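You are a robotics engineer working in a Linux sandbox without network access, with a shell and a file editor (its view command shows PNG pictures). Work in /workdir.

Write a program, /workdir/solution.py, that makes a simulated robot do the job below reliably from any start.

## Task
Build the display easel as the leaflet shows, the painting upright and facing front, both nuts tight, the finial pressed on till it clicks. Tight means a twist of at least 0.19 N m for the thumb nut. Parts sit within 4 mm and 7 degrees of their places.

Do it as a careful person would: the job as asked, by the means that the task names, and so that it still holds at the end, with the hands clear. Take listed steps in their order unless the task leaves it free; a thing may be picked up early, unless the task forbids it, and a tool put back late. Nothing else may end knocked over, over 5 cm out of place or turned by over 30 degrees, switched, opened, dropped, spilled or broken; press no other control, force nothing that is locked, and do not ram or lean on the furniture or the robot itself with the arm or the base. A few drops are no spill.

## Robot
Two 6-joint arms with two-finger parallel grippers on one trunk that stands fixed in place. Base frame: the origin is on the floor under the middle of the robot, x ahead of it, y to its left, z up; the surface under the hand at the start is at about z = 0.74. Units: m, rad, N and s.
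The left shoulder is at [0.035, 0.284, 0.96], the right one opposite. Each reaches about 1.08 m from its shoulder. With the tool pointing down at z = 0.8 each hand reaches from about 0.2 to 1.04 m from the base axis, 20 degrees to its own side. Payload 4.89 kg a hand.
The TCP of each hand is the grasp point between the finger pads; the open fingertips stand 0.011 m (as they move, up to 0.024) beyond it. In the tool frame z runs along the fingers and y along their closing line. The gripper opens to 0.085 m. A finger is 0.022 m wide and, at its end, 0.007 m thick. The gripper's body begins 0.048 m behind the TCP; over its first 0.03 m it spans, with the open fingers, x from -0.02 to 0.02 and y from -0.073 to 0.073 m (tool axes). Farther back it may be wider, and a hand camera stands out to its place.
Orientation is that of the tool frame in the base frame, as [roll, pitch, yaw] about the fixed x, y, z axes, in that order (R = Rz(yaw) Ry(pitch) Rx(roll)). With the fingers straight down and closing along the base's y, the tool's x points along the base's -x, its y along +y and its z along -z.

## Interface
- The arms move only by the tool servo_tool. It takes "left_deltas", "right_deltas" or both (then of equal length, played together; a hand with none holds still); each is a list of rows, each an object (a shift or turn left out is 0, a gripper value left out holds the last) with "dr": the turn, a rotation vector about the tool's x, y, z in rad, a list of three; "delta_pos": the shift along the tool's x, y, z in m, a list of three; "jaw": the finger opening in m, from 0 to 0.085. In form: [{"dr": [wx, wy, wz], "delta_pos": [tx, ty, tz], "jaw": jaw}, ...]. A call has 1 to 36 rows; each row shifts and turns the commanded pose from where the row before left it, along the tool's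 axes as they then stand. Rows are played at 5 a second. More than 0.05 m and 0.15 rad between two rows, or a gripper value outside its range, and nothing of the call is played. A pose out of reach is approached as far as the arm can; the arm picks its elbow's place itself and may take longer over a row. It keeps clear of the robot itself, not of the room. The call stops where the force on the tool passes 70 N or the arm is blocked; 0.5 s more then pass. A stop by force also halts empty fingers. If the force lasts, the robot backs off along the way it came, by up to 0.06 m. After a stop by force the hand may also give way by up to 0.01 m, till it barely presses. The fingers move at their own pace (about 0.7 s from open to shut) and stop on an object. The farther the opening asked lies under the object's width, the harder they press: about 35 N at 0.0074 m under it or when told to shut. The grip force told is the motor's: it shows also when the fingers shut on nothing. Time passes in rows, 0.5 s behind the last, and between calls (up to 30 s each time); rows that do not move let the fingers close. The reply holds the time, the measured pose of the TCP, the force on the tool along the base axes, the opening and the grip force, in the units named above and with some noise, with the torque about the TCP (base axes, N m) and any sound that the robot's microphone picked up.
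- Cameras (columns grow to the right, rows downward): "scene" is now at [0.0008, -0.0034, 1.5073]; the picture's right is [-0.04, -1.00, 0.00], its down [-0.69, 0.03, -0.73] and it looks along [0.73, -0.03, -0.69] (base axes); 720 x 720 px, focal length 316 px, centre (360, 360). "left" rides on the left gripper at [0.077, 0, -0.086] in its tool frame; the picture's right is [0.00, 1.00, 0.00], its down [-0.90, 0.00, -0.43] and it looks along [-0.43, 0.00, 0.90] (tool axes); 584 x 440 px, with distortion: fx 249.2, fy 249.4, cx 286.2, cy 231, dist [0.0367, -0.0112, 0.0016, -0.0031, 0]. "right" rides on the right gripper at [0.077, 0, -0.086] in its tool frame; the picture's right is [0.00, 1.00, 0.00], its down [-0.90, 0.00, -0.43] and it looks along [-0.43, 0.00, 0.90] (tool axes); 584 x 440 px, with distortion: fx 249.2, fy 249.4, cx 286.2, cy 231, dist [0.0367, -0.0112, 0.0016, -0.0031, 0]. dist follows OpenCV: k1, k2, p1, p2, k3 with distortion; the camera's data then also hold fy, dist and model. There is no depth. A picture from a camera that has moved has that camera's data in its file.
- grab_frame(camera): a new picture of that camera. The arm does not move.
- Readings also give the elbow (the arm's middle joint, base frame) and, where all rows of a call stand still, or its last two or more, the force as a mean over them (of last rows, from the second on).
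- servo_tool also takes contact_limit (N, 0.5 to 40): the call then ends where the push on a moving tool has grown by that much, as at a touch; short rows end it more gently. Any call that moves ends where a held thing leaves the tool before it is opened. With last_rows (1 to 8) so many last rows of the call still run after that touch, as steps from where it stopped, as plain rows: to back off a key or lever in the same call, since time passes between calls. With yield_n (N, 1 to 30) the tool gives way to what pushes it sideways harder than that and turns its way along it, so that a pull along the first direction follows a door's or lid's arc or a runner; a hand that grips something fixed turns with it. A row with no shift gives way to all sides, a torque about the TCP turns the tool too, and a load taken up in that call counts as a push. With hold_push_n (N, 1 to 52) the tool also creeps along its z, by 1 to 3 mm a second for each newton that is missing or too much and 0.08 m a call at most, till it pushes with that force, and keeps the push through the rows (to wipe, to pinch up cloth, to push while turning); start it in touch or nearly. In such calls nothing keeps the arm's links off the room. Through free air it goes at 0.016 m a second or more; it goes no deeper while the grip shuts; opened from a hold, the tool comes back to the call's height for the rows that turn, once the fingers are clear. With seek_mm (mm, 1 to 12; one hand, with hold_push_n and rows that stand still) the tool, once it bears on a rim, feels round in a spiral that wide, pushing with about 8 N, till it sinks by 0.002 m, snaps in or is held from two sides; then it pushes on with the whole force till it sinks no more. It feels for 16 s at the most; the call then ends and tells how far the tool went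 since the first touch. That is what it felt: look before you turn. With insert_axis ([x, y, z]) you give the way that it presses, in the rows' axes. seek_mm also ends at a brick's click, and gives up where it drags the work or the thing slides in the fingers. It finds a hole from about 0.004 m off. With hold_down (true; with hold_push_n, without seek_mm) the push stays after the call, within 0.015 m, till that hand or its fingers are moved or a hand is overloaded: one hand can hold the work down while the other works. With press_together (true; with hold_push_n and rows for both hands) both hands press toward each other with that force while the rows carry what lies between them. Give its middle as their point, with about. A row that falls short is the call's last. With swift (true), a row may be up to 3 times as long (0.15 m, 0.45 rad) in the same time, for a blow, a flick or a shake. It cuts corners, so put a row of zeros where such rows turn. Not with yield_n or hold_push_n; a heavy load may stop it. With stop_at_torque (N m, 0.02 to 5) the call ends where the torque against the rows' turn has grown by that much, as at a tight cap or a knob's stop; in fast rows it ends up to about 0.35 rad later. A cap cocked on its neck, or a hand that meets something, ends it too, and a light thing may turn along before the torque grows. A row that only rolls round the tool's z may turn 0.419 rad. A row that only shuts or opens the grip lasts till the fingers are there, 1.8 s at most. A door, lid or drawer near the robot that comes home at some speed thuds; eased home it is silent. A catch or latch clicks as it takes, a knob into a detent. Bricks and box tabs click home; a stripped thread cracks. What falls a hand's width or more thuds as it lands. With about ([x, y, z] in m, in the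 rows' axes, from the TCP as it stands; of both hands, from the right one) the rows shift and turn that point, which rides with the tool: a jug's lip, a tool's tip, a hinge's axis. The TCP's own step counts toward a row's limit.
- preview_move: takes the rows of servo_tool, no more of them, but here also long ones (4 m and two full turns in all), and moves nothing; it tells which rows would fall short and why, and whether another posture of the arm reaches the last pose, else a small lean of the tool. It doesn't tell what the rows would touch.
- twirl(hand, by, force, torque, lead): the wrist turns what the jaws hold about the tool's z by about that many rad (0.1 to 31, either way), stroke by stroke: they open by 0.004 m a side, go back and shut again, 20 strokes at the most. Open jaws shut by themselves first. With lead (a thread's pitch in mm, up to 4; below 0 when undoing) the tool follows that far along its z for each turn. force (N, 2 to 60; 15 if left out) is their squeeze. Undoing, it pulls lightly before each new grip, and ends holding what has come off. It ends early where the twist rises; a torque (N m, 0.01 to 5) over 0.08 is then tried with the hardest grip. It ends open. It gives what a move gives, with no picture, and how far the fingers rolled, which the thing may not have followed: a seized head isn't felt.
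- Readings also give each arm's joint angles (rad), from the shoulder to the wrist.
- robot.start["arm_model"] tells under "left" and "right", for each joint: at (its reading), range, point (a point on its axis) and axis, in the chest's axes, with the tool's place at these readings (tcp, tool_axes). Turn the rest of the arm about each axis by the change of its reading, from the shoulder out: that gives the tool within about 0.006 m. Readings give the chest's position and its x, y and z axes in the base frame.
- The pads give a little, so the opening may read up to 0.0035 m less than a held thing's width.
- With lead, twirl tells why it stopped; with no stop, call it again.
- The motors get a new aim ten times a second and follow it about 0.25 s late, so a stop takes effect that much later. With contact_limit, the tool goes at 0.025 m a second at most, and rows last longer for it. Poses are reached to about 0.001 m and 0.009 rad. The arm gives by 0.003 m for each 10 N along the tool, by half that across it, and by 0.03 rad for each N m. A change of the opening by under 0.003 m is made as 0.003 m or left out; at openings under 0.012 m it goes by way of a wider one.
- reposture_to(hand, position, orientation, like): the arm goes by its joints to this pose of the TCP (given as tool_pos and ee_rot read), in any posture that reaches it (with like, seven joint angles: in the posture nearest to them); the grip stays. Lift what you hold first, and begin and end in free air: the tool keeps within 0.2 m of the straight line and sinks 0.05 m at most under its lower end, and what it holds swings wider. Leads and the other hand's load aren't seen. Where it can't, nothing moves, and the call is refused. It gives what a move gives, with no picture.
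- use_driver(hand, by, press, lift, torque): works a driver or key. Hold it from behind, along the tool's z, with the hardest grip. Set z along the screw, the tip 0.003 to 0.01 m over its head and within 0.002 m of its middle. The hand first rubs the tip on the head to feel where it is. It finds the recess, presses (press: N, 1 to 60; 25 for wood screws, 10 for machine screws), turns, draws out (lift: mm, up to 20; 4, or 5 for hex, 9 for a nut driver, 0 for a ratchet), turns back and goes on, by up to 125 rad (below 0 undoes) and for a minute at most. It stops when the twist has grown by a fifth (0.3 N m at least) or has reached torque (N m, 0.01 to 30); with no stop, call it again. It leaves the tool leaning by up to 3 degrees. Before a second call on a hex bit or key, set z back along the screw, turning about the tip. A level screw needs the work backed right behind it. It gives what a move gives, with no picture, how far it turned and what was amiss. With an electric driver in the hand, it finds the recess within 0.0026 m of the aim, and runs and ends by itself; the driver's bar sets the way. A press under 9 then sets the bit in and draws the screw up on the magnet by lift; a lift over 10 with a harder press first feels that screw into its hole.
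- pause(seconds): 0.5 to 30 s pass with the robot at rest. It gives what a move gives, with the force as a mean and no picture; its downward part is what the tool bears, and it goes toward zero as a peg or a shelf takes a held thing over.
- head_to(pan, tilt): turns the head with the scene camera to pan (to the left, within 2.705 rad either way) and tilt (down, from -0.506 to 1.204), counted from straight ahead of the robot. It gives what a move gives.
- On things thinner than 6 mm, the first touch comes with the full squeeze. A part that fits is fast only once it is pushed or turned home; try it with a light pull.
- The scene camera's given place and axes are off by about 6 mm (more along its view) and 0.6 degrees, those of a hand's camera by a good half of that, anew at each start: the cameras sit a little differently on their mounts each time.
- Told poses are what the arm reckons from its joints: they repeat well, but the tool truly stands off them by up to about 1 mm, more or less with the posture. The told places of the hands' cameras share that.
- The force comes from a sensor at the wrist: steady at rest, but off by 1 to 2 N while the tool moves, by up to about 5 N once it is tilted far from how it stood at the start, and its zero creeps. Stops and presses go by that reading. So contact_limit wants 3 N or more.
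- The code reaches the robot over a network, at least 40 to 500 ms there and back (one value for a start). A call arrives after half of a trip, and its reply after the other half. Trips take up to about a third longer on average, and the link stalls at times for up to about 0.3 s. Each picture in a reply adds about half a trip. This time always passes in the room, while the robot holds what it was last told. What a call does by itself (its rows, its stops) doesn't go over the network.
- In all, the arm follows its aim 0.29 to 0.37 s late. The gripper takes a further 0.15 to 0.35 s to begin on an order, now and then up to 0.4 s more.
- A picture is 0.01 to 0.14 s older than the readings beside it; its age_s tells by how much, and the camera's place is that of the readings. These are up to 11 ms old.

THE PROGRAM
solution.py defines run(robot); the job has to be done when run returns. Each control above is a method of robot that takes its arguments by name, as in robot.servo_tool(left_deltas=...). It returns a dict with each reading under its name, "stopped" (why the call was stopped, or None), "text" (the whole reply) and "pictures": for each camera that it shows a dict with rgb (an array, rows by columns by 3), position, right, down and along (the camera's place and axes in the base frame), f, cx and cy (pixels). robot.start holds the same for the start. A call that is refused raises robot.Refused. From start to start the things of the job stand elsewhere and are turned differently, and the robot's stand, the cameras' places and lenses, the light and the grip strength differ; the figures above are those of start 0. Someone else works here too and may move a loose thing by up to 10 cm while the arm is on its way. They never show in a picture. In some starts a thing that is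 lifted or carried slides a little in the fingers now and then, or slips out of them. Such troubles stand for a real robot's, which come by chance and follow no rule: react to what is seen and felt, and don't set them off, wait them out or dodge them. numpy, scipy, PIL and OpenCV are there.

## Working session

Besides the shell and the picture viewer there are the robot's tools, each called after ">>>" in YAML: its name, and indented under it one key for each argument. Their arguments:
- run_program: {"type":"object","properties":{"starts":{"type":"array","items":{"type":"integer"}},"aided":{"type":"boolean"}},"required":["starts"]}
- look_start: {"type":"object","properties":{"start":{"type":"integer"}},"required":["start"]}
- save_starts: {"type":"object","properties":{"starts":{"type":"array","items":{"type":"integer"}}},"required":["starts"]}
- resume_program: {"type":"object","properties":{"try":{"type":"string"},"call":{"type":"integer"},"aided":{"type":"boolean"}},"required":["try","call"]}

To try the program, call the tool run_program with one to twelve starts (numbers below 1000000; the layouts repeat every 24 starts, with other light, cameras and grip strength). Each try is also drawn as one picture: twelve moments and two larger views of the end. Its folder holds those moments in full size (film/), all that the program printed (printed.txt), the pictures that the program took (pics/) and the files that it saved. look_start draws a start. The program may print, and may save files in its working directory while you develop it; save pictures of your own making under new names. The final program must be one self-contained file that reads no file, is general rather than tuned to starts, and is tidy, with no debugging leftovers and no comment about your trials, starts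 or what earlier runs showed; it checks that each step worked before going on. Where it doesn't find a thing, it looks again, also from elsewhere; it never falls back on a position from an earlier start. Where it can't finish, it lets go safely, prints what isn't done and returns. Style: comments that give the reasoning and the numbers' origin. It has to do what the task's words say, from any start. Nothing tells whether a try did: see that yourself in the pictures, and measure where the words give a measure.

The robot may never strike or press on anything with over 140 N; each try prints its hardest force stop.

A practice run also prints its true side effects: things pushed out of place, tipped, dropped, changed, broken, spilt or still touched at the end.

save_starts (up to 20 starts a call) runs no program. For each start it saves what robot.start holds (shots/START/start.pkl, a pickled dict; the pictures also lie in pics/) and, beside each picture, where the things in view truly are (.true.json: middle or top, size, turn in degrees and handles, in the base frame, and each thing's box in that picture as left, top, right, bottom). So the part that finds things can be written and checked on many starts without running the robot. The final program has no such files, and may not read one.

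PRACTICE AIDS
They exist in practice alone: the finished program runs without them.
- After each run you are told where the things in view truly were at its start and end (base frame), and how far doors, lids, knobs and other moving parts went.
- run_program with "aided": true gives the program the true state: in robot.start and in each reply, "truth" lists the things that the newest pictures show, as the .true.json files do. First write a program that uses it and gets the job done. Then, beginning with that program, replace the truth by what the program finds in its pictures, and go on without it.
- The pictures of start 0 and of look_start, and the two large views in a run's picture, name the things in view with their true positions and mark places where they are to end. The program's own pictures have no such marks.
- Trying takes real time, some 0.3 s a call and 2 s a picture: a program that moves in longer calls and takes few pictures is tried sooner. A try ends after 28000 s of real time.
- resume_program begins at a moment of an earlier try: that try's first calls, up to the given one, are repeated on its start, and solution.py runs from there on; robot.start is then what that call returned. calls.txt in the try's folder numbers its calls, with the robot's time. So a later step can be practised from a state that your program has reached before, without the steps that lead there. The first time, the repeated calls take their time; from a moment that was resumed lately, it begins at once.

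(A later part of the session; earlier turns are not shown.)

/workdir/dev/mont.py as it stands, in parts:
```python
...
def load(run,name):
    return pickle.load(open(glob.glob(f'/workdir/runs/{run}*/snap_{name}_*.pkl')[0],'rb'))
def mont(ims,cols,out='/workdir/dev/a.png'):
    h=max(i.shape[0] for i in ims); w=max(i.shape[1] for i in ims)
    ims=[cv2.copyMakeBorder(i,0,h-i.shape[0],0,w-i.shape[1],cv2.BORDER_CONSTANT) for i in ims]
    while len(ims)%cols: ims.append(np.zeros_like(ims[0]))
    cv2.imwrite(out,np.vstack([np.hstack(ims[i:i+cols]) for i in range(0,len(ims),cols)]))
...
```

```bash
cd /workdir; ls; ls dev runs; cat dev/lib0.py; cat solution.py
```

```text
dev
pics
runs
shots
solution.py
start0
dev:
__pycache__
a.png
b.png
kin0.py
layouts.png
layouts.py
lib0.py
mont.py
ortho.py
t.py

runs:
002_start1
004_start0
005_start0
006_start0
007_start0
008_start20
009_start0
010_start0
011_start1
011_start10
011_start16
011_start2
011_start3
011_start7
import numpy as np, cv2, pickle, time, os, sys
from scipy.spatial.transform import Rotation as Rot
np.set_printoptions(precision=4, suppress=True, linewidth=200)
def rpy(a): return Rot.from_euler('xyz', a).as_matrix()
def rv(v): return Rot.from_rotvec(v).as_matrix()
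def Rz(a): return rv([0,0,a])
def Ry(a): return rv([0,a,0])
def Rx(a): return rv([a,0,0])
DOWN=np.diag([-1.,1,-1])
class Bot:
    def __init__(s, robot):
        s.r=robot; s.last=robot.start; s.n=0
    def pose(s,h): return np.array(s.last[h+'_tool_pos']), rpy(s.last[h+'_ee_rot'])
    def rows(s,p0,R0,p1,R1,step=0.04,turn=0.12,n=None):
        w=Rot.from_matrix(R0.T@R1).as_rotvec()
        if n is None: n=int(max(1,np.ceil(np.linalg.norm(p1-p0)/step),np.ceil(np.linalg.norm(w)/turn)))
        out=[];R=R0
        for i in range(n):
            out.append({'delta_pos':(R.T@((p1-p0)/n)).tolist(),'dr':(w/n).tolist()}); R=R@rv(w/n)
        return out
    def call(s,h,rows,verbose=True,**kw):
        for i in range(0,len(rows),36):
            t=time.time()
            s.last=s.r.servo_tool(**{h+'_deltas':rows[i:i+36]},**kw)
            if verbose: print(h,'t',s.last['time_s'],'pos',s.last[h+'_tool_pos'],'rot',s.last[h+'_ee_rot'],'F',s.last[h+'_wrist_force'],'T',s.last[h+'_ft_torque'],'w',s.last[h+'_grip_width'],s.last[h+'_grip_force'],'stop',s.last['stopped'],'q',s.last[h+'_joint angles'],'real %.1f'%(time.time()-t))
            if s.last['stopped']: break
        return s.last
    def move(s,h,p,R=None,jaw=None,step=0.04,turn=0.12,**kw):
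        p0,R0=s.pose(h)
        if R is None: R=R0
        rows=s.rows(p0,R0,np.array(p,float),R,step,turn)
        if jaw is not None: rows[0]['jaw']=jaw
        return s.call(h,rows,**kw)
    def jaw(s,h,w): return s.call(h,[{'jaw':w}])
    def snap(s,cam,name=None):
        t=time.time()
        r=s.r.grab_frame(camera=cam); s.n+=1
        name=name or '%03d'%s.n
        d=dict(r['pictures'][cam]); d['reply']={k:v for k,v in r.items() if k!='pictures'}
        pickle.dump(d,open(f'snap_{name}_{cam}.pkl','wb'))
        print('snap',name,cam,'real %.1f'%(time.time()-t))
        return d
CHEST=np.array([0,0,0.96])
MIR=np.diag([1.,-1,1])
def ik(h,p,R,flip=1):
    """joint angles q0,q1,q3,q4,q5,q6 or None"""
    p=np.array(p,float)-CHEST
    if h=='right': p=MIR@p; R=MIR@R@MIR
    W=p-0.242*R[:,2]-[0.06,0.42,0]
    r=np.hypot(W[0],W[1])
    if r<0.134: return None
    q0=-np.arctan2(W[1],W[0])-np.arcsin(0.134/r)
    Q=Rz(q0); W=Q@W; Rp=Q@R; z=Rp[:,2]
    q5=flip*np.arccos(np.clip(-z[1],-1,1)); phi=np.arctan2(-z[0]*flip,-z[2]*flip)
    x=W[0]-0.1*np.cos(phi); zz=W[2]+0.1*np.sin(phi)
    c=(x*x+zz*zz-0.425**2-0.392**2)/(2*0.425*0.392)
    if abs(c)>1: return None
    q3=np.arccos(c); q1=np.arctan2(x,zz)-np.arctan2(0.392*np.sin(q3),0.425+0.392*np.cos(q3))
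    q4=q1+q3-phi
    M=(Ry(phi)@Rx(q5)).T@Rp@np.array([[-1,0,0],[0,0,-1],[0,-1,0.]]).T
    q6=np.arctan2(M[0,2],M[0,0])
    return np.array([q0,q1,q3,q4,q5,q6])
CAMP=np.array([0.077,0,-0.086]); _a=np.arctan2(0.4305,0.9026)
CAMR=np.array([[0,1,0],[-np.cos(_a),0,-np.sin(_a)],[-np.sin(_a),0,np.cos(_a)]]).T
def look(target,dist,yaw=0,tilt=0):
    """tool pose whose camera axis hits target; tilt = tool's forward tilt"""
    R=Rz(yaw)@Ry(-tilt)@DOWN
    c=np.array(target)-dist*(R@CAMR[:,2])
    return c-R@CAMP,R
def tip(w): return 0.011+np.sqrt(0.0575**2-(0.037-(0.0854-w)/2)**2)-0.044
def tool(yaw=0,tilt=0): return Rz(yaw)@Ry(-tilt)@DOWN
def T(R=np.eye(3),p=(0,0,0)):
    M=np.eye(4);M[:3,:3]=R;M[:3,3]=p;return M
def truth(b,name): return [t for t in b.last['truth'] if t['name']==name]
def show(b,name):
    for t in truth(b,name): print('   TRUE',name,t['centre'],t['yaw'],t['tilt'],t['foot_top_z'],t['size'])
def goM(b,h,M,**k): return b.move(h,M[:3,3],M[:3,:3],**k)
def up(M,dz): return T(p=(0,0,dz))@M
def _call(s,h,rows,verbose=True,**kw):
    for i in range(0,len(rows),36):
        s.last=r=s.r.servo_tool(**{h+'_deltas':rows[i:i+36]},**kw)
        if verbose: s.say(h)
        if r['stopped']: break
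    return s.last
def _say(s,h):
    r=s.last
    extra={k:v for k,v in r.items() if not(k.startswith(('left','right','chest','head')) or k in('text','truth','pictures','time_s','stopped'))}
    if r['stopped'] or extra or s.loud: print(h[0],r['time_s'],r[h+'_tool_pos'],'F',r[h+'_wrist_force'],'T',r[h+'_ft_torque'],'w',r[h+'_grip_width'],r[h+'_grip_force'],r['stopped'] or '',extra or '')
Bot.call=_call; Bot.say=_say; Bot.loud=True
def path(b,h,Ms,step=0.049,turn=0.145,jaw=None,**kw):
    p0,R0=b.pose(h); rows=[]
    for M in Ms:
        q=ik(h,M[:3,3],M[:3,:3])
        if q is None: print('!! unreachable',M[:3,3])
        rows+=b.rows(p0,R0,M[:3,3],M[:3,:3],step,turn); p0,R0=M[:3,3],M[:3,:3]
    if jaw is not None: rows[0]['jaw']=jaw
    return b.call(h,rows,**kw)
def cur(b,h):
    p,R=b.pose(h); return T(R,p)
def lookM(*a,**k):
    p,R=look(*a,**k); return T(R,p)
def flat(t,z=0.74): return T(Rz(np.radians(t['yaw'])),t['centre'][:2]+[z])
def cornergrip(yaw,a,corner,w):
    R=tool(yaw,a); return T(R,np.array(corner)-R@np.array([0.011*np.sign(round(a,3)),0,tip(w)]))
inv=np.linalg.inv
def _say(s,h):
    r=s.last
    extra={k[:60]:str(v)[:160] for k,v in r.items() if not(k.startswith(('left','right','chest','head','stopped')) or k in('text','truth','pictures','time_s'))}
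    if r['stopped'] or extra or s.loud: print(h[0],r['time_s'],r[h+'_tool_pos'],'F',r[h+'_wrist_force'],'w',r[h+'_grip_width'],(r['stopped'] or '')[:70],extra or '')
Bot.say=_say
def show(b,name):
    print('   TRUE',name,[(t['centre'],t['yaw'],t['tilt']) for t in truth(b,name)])
def fresh(b,cam='scene'):
    b.last['truth']=b.r.grab_frame(camera=cam)['truth']
def nearest(b,name,p): return min(truth(b,name),key=lambda t:np.linalg.norm(np.array(t['centre'][:2])-p[:2]))
_snap=Bot.snap
def snap(s,cam,name):
    r=s.r.grab_frame(camera=cam); s.last['truth']=r['truth']
    d=dict(r['pictures'][cam]); d['reply']={k:v for k,v in s.last.items() if k!='pictures'}
    pickle.dump(d,open(f'snap_{name}_{cam}.pkl','wb'))
Bot.snap=snap
import sys; sys.path.insert(0,'/workdir/dev')
from lib0 import *
def both(b,ML,MR,jaw=None):
    (p0,R0),(p1,R1)=b.pose('left'),b.pose('right')
    n=max(len(b.rows(p0,R0,ML[:3,3],ML[:3,:3],0.049,0.145)),len(b.rows(p1,R1,MR[:3,3],MR[:3,:3],0.049,0.145)))
    for h,M in(('left',ML),('right',MR)):
        if ik(h,M[:3,3],M[:3,:3]) is None: print('unreach',h,M[:3,3])
    b.last=b.r.servo_tool(left_deltas=b.rows(p0,R0,ML[:3,3],ML[:3,:3],n=n),right_deltas=b.rows(p1,R1,MR[:3,3],MR[:3,:3],n=n))
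def run(robot):
    b=Bot(robot); L='left'; H='right'; b.loud=False; t=time.time()
    d=np.radians
    S=[((0,-8,[0.80,0.33,1.04]),(0,-8,[0.80,-0.40,1.04])),
       ((-80,0,[0.83,0.16,1.0]),(-35,5,[0.84,-0.30,0.99])),
       ((45,5,[0.80,0.26,0.96]),(80,0,[0.85,-0.20,0.99]))]
    for k,(l,r) in enumerate(S):
        both(b,T(tool(d(l[0]),d(l[1])),l[2]),T(tool(d(r[0]),d(r[1])),r[2]))
        b.snap(L,f's{k}L'); b.snap(H,f's{k}R')
    print(t%10000,time.time()%10000,[(t['name'],t['centre'],t['yaw'],t['size']) for t in b.last['truth'] if 'leaf' in t['name']])
```

```bash
cd /workdir; cat dev/mont.py dev/ortho.py dev/layouts.py; cat shots/0/pics/000_scene.true.json 2>/dev/null | head -80; ls shots/0 shots/0/pics
```

```text
import sys,pickle,cv2,numpy as np,glob
def load(run,name):
    return pickle.load(open(glob.glob(f'/workdir/runs/{run}*/snap_{name}_*.pkl')[0],'rb'))
def mont(ims,cols,out='/workdir/dev/a.png'):
    h=max(i.shape[0] for i in ims); w=max(i.shape[1] for i in ims)
    ims=[cv2.copyMakeBorder(i,0,h-i.shape[0],0,w-i.shape[1],cv2.BORDER_CONSTANT) for i in ims]
    while len(ims)%cols: ims.append(np.zeros_like(ims[0]))
    cv2.imwrite(out,np.vstack([np.hstack(ims[i:i+cols]) for i in range(0,len(ims),cols)]))
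if __name__=='__main__':
    run=sys.argv[1]; sc=float(sys.argv[2]); cols=int(sys.argv[3]); ims=[]
    for n in sys.argv[4:]:
        crop=None
        if ':' in n: n,c=n.split(':'); crop=list(map(int,c.split(',')))
        d=load(run,n); im=d['rgb'][:,:,::-1]
        if crop: im=im[crop[1]:crop[3],crop[0]:crop[2]]
        if 'dist' in d: im=im[::-1,::-1]
        im=cv2.resize(np.ascontiguousarray(im),None,fx=sc,fy=sc,interpolation=cv2.INTER_CUBIC)
        cv2.putText(im,n,(5,18),0,0.6,(0,255,0),2); ims.append(im)
    mont(ims,cols)
from mont import *
def proj(d,P):
    P=np.asarray(P,float)-d['position']
    z=P@d['along']; x=P@d['right']/z; y=P@d['down']/z
    if 'dist' in d:
        k1,k2,p1,p2,k3=d['dist']; r2=x*x+y*y; g=1+k1*r2+k2*r2*r2
        x,y=x*g+2*p1*x*y+p2*(r2+2*x*x), y*g+p1*(r2+2*y*y)+2*p2*x*y
    return np.stack([d['f']*x+d['cx'],d.get('fy',d['f'])*y+d['cy']],-1)
def ortho(d,o,u,v,ur,vr,sc=6,grid=True,gain=1):
    us=np.arange(ur[0]*sc,ur[1]*sc)/sc; vs=np.arange(vr[1]*sc,vr[0]*sc,-1)/sc
    P=np.array(o)+us[None,:,None]*1e-3*np.array(u)+vs[:,None,None]*1e-3*np.array(v)
    uv=proj(d,P).astype(np.float32)
    im=cv2.remap(np.ascontiguousarray(d['rgb'][:,:,::-1]),uv[...,0],uv[...,1],cv2.INTER_CUBIC)
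    im=np.clip(im*float(gain),0,255).astype(np.uint8)
    if grid:
        for a in range(int(np.ceil(ur[0]/5))*5,int(ur[1]),5):
            for b in range(int(np.ceil(vr[0]/5))*5,int(vr[1]),5):
                x=int((a-ur[0])*sc);y=int((vr[1]-b)*sc); big=a%10==0 and b%10==0
                cv2.drawMarker(im,(x,y),(0,255,0) if big else (255,255,0),cv2.MARKER_CROSS,5 if big else 2)
        for a in range(int(np.ceil(ur[0]/10))*10,int(ur[1]),10): cv2.putText(im,str(a),(int((a-ur[0])*sc)-8,im.shape[0]-3),0,0.35,(255,255,255))
        for b in range(int(np.ceil(vr[0]/10))*10,int(vr[1]),10): cv2.putText(im,str(b),(0,int((vr[1]-b)*sc)+4),0,0.35,(255,255,255))
    return im
def flat(d,c,yaw,ur,vr,sc=6,**k):
    a=np.radians(yaw); return ortho(d,c,[np.cos(a),np.sin(a),0],[-np.sin(a),np.cos(a),0],ur,vr,sc,**k)
def stack(ims,out='/workdir/dev/a.png'):
    w=max(i.shape[1] for i in ims)
    cv2.imwrite(out,np.vstack([cv2.copyMakeBorder(i,0,4,0,w-i.shape[1],cv2.BORDER_CONSTANT) for i in ims]))
def row(ims):
    h=max(i.shape[0] for i in ims)
    return np.hstack([cv2.copyMakeBorder(i,0,h-i.shape[0],0,4,cv2.BORDER_CONSTANT) for i in ims])
import json,glob,numpy as np,cv2
def things(s):
    th={}
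    for c in ['scene','left','right']:
        try: d=json.load(open(f'/workdir/shots/{s}/pics/000_{c}.true.json'))
        except Exception as e: continue
        for t in d['things']:
            th[(t['name'],tuple(t['centre']))]=t
    return list(th.values())
if __name__=='__main__':
    ims=[]
    for s in range(24):
        im=np.full((260,480,3),255,np.uint8)
        P=lambda x,y:(int((0.6-y)*400-20),int((1.2-x)*400))
        for t in things(s):
            a=np.radians(t['yaw']); u=np.array([np.cos(a),np.sin(a)]); v=np.array([-u[1],u[0]])
            sz=t['size']; 
            L,W=(sz[0],sz[2]) if t['tilt']==90 else sz[:2]
            c=np.array(t['centre'][:2])
            pts=np.array([P(*(c+i*L/2*u+j*W/2*v)) for i,j in[(1,1),(1,-1),(-1,-1),(-1,1)]])
            cv2.polylines(im,[pts],True,(0,0,0),1,cv2.LINE_AA)
            cv2.line(im,P(*c),P(*(c+v*0.04)),(0,0,255),1)
        cv2.putText(im,str(s),(5,20),0,0.7,(255,0,0),2)
        cv2.rectangle(im,(0,0),(479,259),(128,128,128))
        ims.append(im)
    cv2.imwrite('/workdir/dev/layouts.png',np.vstack([np.hstack(ims[i*4:i*4+4]) for i in range(6)]))
    import collections
    R=collections.defaultdict(list)
    for s in range(24):
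        for t in things(s): R[t['name']].append(t['centre']+[t['yaw']]+t['size']+[t['tilt']])
    np.set_printoptions(suppress=True,linewidth=200)
    for k,v in R.items():
        v=np.array(v); print(k,len(v),v.min(0),v.max(0)); print('   ',sorted(v[:,3].astype(int).tolist()))
{"time_s": 0.0, "things": [{"name": "easel base", "centre": [0.78, -0.03, 0.756], "size": [0.24, 0.15, 0.032], "yaw": 13.0, "tilt": 0, "foot_top_z": [0.74, 0.772], "box": [330, 333, 392, 394]}, {"name": "easel upright", "centre": [0.732, 0.135, 0.747], "size": [0.02, 0.014, 0.22], "yaw": -86.0, "tilt": 90, "foot_top_z": [0.74, 0.754], "box": [306, 352, 313, 402]}, {"name": "easel upright", "centre": [0.766, 0.222, 0.747], "size": [0.02, 0.014, 0.22], "yaw": -71.0, "tilt": 90, "foot_top_z": [0.74, 0.754], "box": [279, 357, 295, 393]}, {"name": "easel mast", "centre": [0.874, 0.306, 0.747], "size": [0.02, 0.014, 0.238], "yaw": -91.0, "tilt": 90, "foot_top_z": [0.74, 0.754], "box": [255, 333, 270, 373]}, {"name": "ledge peg", "centre": [0.97, -0.345, 0.751], "size": [0.016, 0.016, 0.071], "yaw": -90.0, "tilt": 90, "foot_top_z": [0.742, 0.761], "box": [436, 324, 443, 333]}, {"name": "ledge peg", "centre": [0.97, -0.393, 0.751], "size": [0.016, 0.016, 0.071], "yaw": -90.0, "tilt": 90, "foot_top_z": [0.742, 0.761]}, {"name": "easel ledge", "centre": [0.713, -0.272, 0.751], "size": [0.22, 0.059, 0.022], "yaw": -98.0, "tilt": 0, "foot_top_z": [0.74, 0.762], "box": [400, 366, 470, 385]}, {"name": "lighthouse painting", "centre": [0.971, -0.204, 0.797], "size": [0.152, 0.102, 0.017], "yaw": -83.0, "tilt": 90, "foot_top_z": [0.746, 0.848], "box": [383, 303, 425, 331]}, {"name": "canvas clamp", "centre": [0.871, -0.219, 0.752], "size": [0.052, 0.052, 0.024], "yaw": -85.0, "tilt": 0, "foot_top_z": [0.74, 0.764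], "box": [403, 336, 419, 351]}, {"name": "easel top rail", "centre": [0.794, -0.305, 0.746], "size": [0.21, 0.03, 0.012], "yaw": -89.0, "tilt": 0, "foot_top_z": [0.74, 0.752], "box": [407, 353, 469, 364]}, {"name": "thumb nut", "centre": [0.735, 0.353, 0.747], "size": [0.026, 0.026, 0.014], "yaw": -45.0, "tilt": 0, "foot_top_z": [0.74, 0.754], "box": [239, 372, 248, 380]}, {"name": "thumb nut", "centre": [0.831, 0.351, 0.747], "size": [0.026, 0.026, 0.014], "yaw": -79.0, "tilt": 0, "foot_top_z": [0.74, 0.754], "box": [246, 353, 254, 360]}, {"name": "mast finial", "centre": [1.026, 0.382, 0.754], "size": [0.025, 0.025, 0.028], "yaw": -127.0, "tilt": 0, "foot_top_z": [0.74, 0.768]}]}shots/0:
pics
start.pkl

shots/0/pics:
000_left.json
000_left.png
000_left.true.json
000_right.json
000_right.png
000_right.true.json
000_scene.json
000_scene.png
000_scene.true.json
```

View /workdir/dev/layouts.png

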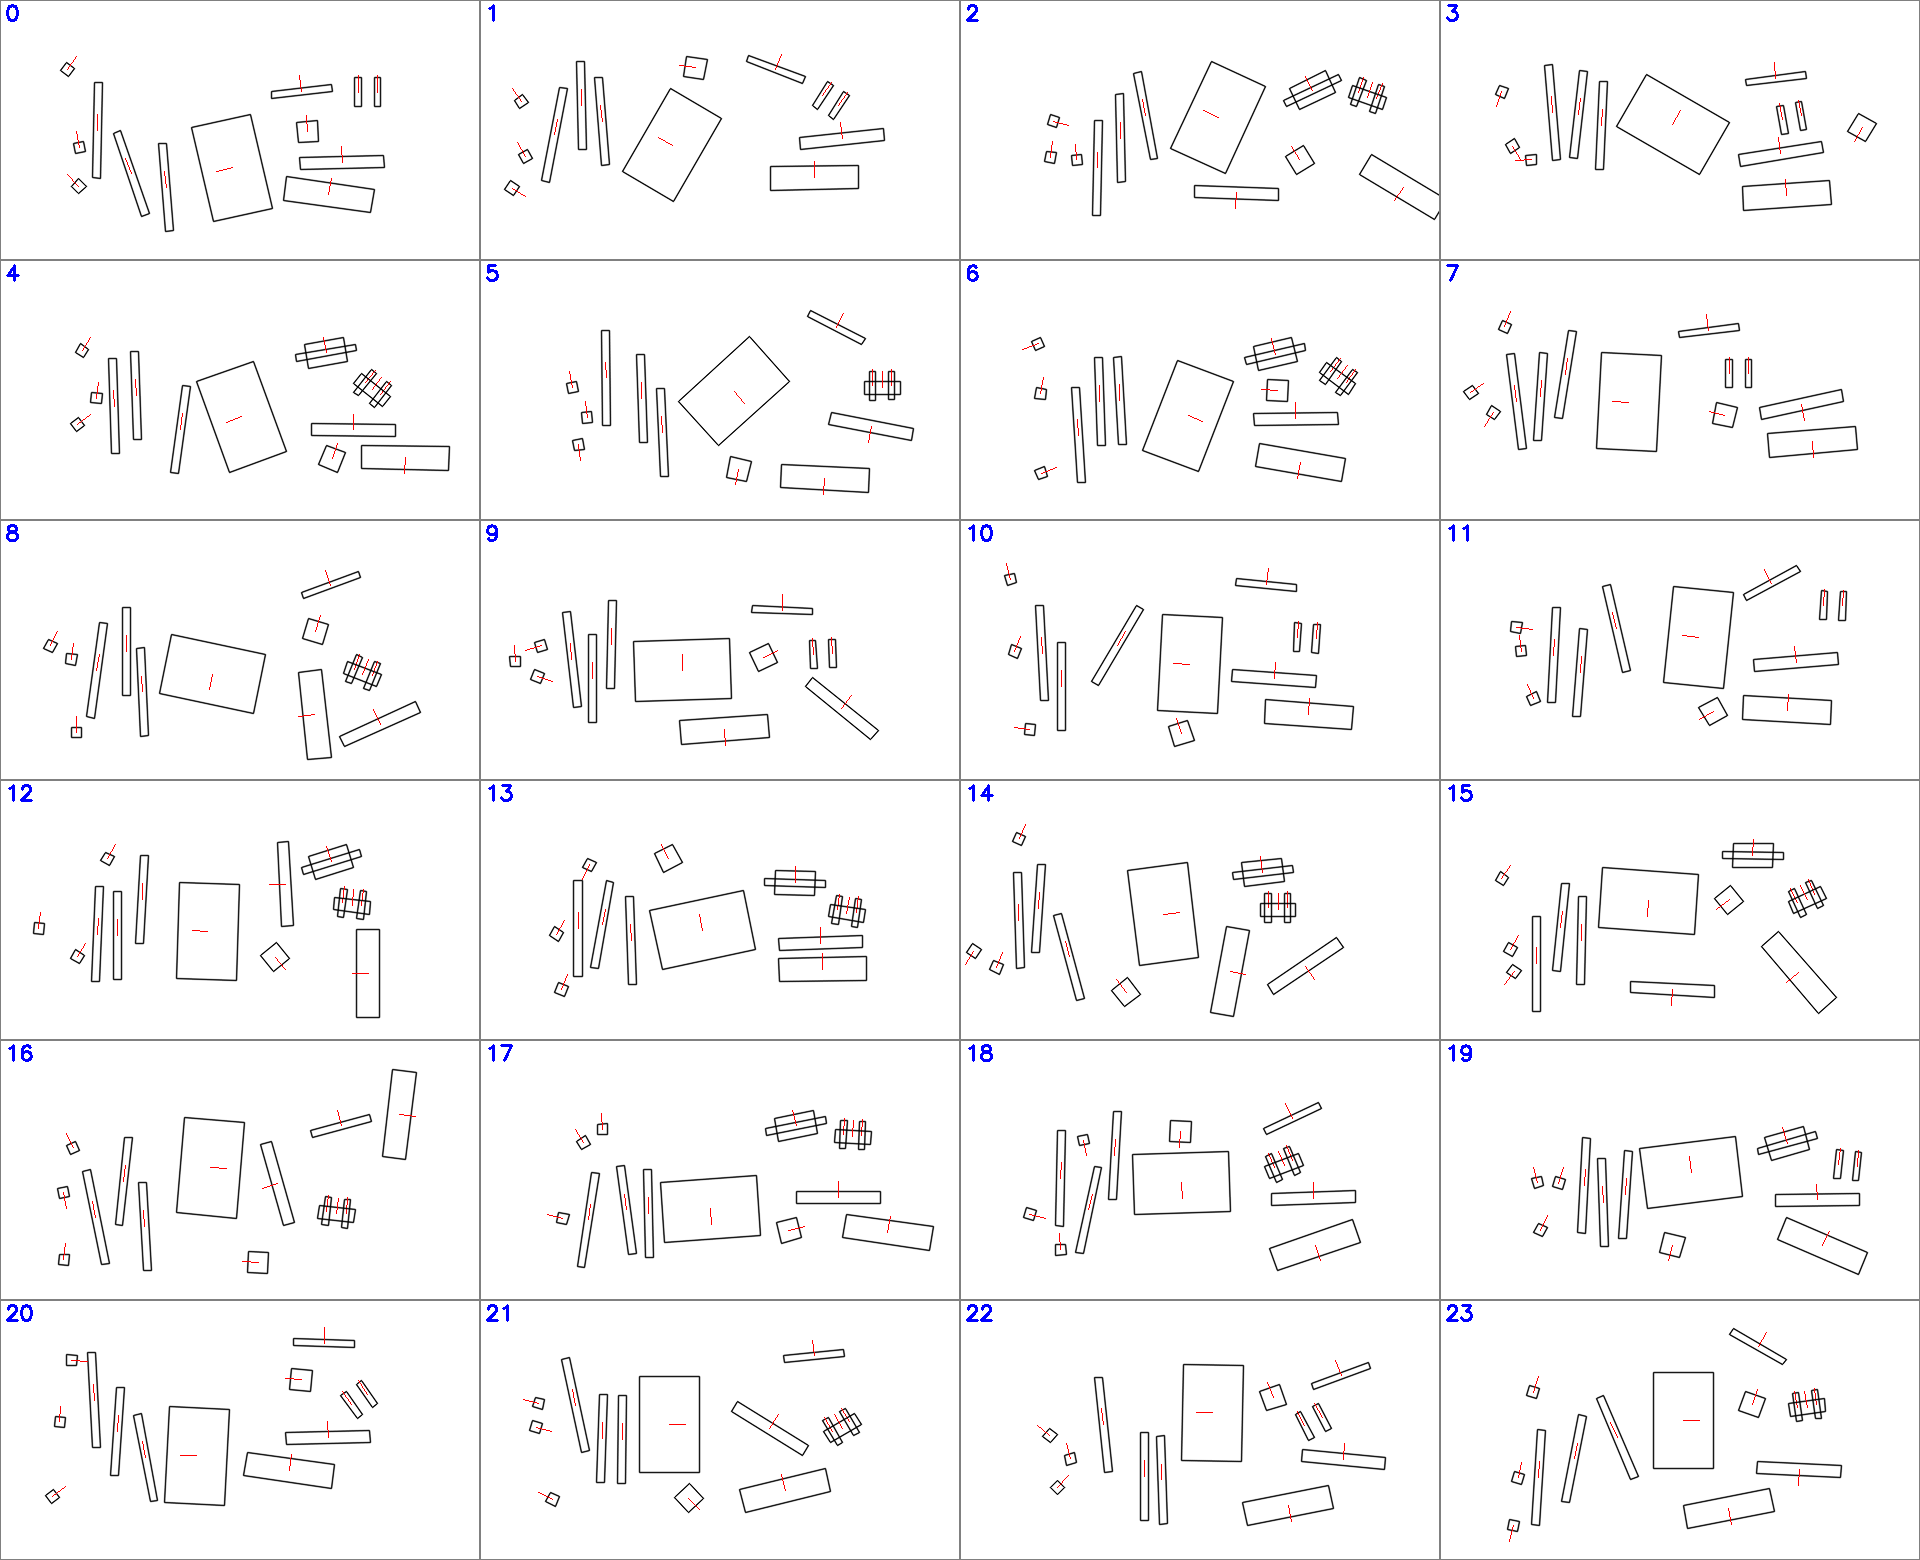

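```bash
cd /workdir/dev; python3 - <<'E'
from mont import *
ims=[]
for n in ['s0L','s1L','s2L','s0R','s1R','s2R']:
    d=load('011_start2',n); im=np.ascontiguousarray(d['rgb'][::-1,::-1,::-1]); cv2.putText(im,n,(5,18),0,0.6,(0,255,0),2); ims.append(im)
mont(ims,3)
E
```

```text
(no output)
```

View /workdir/dev/a.png

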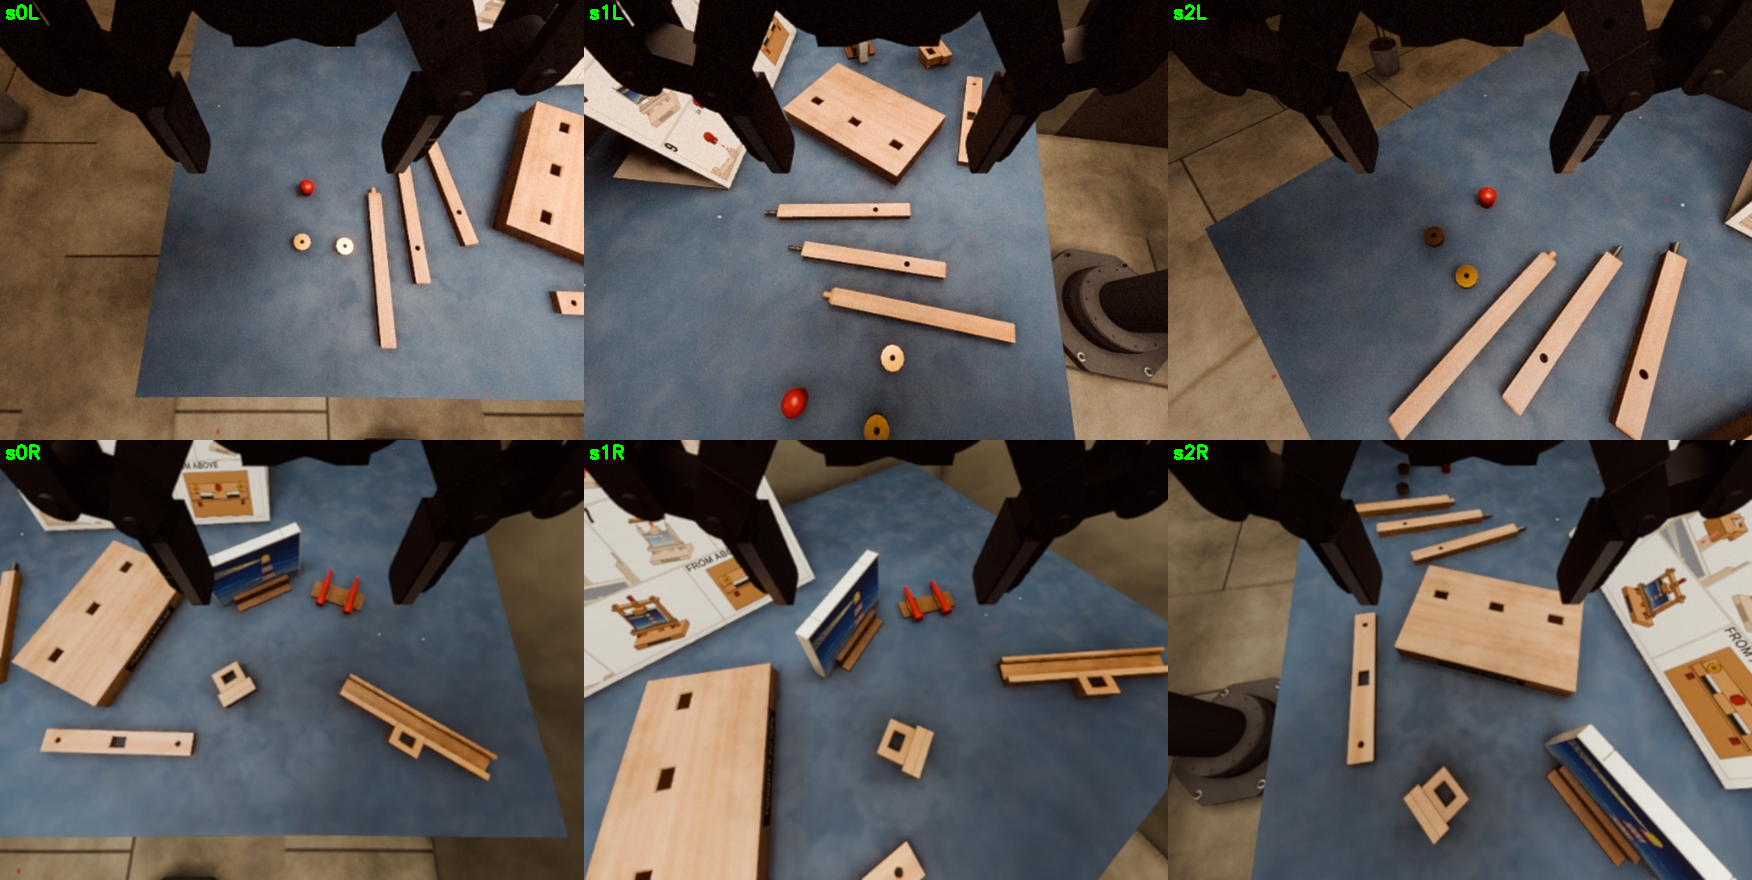

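```bash
cd /workdir; ls runs/002_start1 runs/004_start0 runs/005_start0 runs/009_start0 runs/010_start0 | head -150 | tr '\n' ' '
```

```text
runs/002_start1: pics  runs/004_start0: calls.txt film film.png pics printed.txt snap_004_scene.pkl snap_leaf0_left.pkl snap_leaf1_left.pkl snap_leaf2_left.pkl solution.py  runs/005_start0: calls.txt film film.png pics printed.txt snap_017_scene.pkl snap_base2_left.pkl snap_clamp0_right.pkl snap_clamp1_right.pkl snap_finial1_left.pkl snap_hole_left.pkl snap_ledge0_right.pkl snap_ledge1_right.pkl snap_ledge2_right.pkl snap_masttip_left.pkl snap_nut0_left.pkl snap_paint0_right.pkl snap_paint1_right.pkl snap_peg0_right.pkl snap_peg1_right.pkl snap_posts_left.pkl snap_rail0_right.pkl solution.py  runs/009_start0: calls.txt film film.png pics printed.txt snap_base_left.pkl snap_post0a_left.pkl snap_post0b_left.pkl snap_post0c_right.pkl snap_post0d_left.pkl snap_post0e_right.pkl snap_post0f_right.pkl snap_post1a_left.pkl snap_post1b_left.pkl snap_post1c_right.pkl snap_post1d_left.pkl snap_post1e_right.pkl snap_post1f_right.pkl snap_post2a_left.pkl snap_post2b_left.pkl snap_post2c_right.pkl snap_post2d_left.pkl snap_post2e_right.pkl snap_post2f_right.pkl solution.py  runs/010_start0: calls.txt film film.png pics printed.txt snap_peg0a0_right.pkl snap_peg0a1_right.pkl snap_peg0b_right.pkl snap_peg0c_right.pkl snap_peg0d_left.pkl snap_peg0e_right.pkl snap_peg0f_left.pkl snap_peg0g_left.pkl snap_peg1a0_right.pkl snap_peg1a1_right.pkl snap_peg1b_right.pkl snap_peg1c_right.pkl snap_peg1d_left.pkl snap_peg1e_right.pkl snap_peg1f_left.pkl snap_peg1g_left.pkl snap_post0a0_left.pkl snap_post0a1_left.pkl snap_post0b_left.pkl snap_post0c_right.pkl snap_post0f_right.pkl snap_post1a0_left.pkl snap_post1a1_left.pkl snap_post1b_left.pkl snap_post1c_right.pkl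 snap_post1f_right.pkl solution.py 
```

```bash
cd /workdir/dev; python3 mont.py 004 1.5 2 leaf0 leaf1 leaf2
```

```text
(no output)
```

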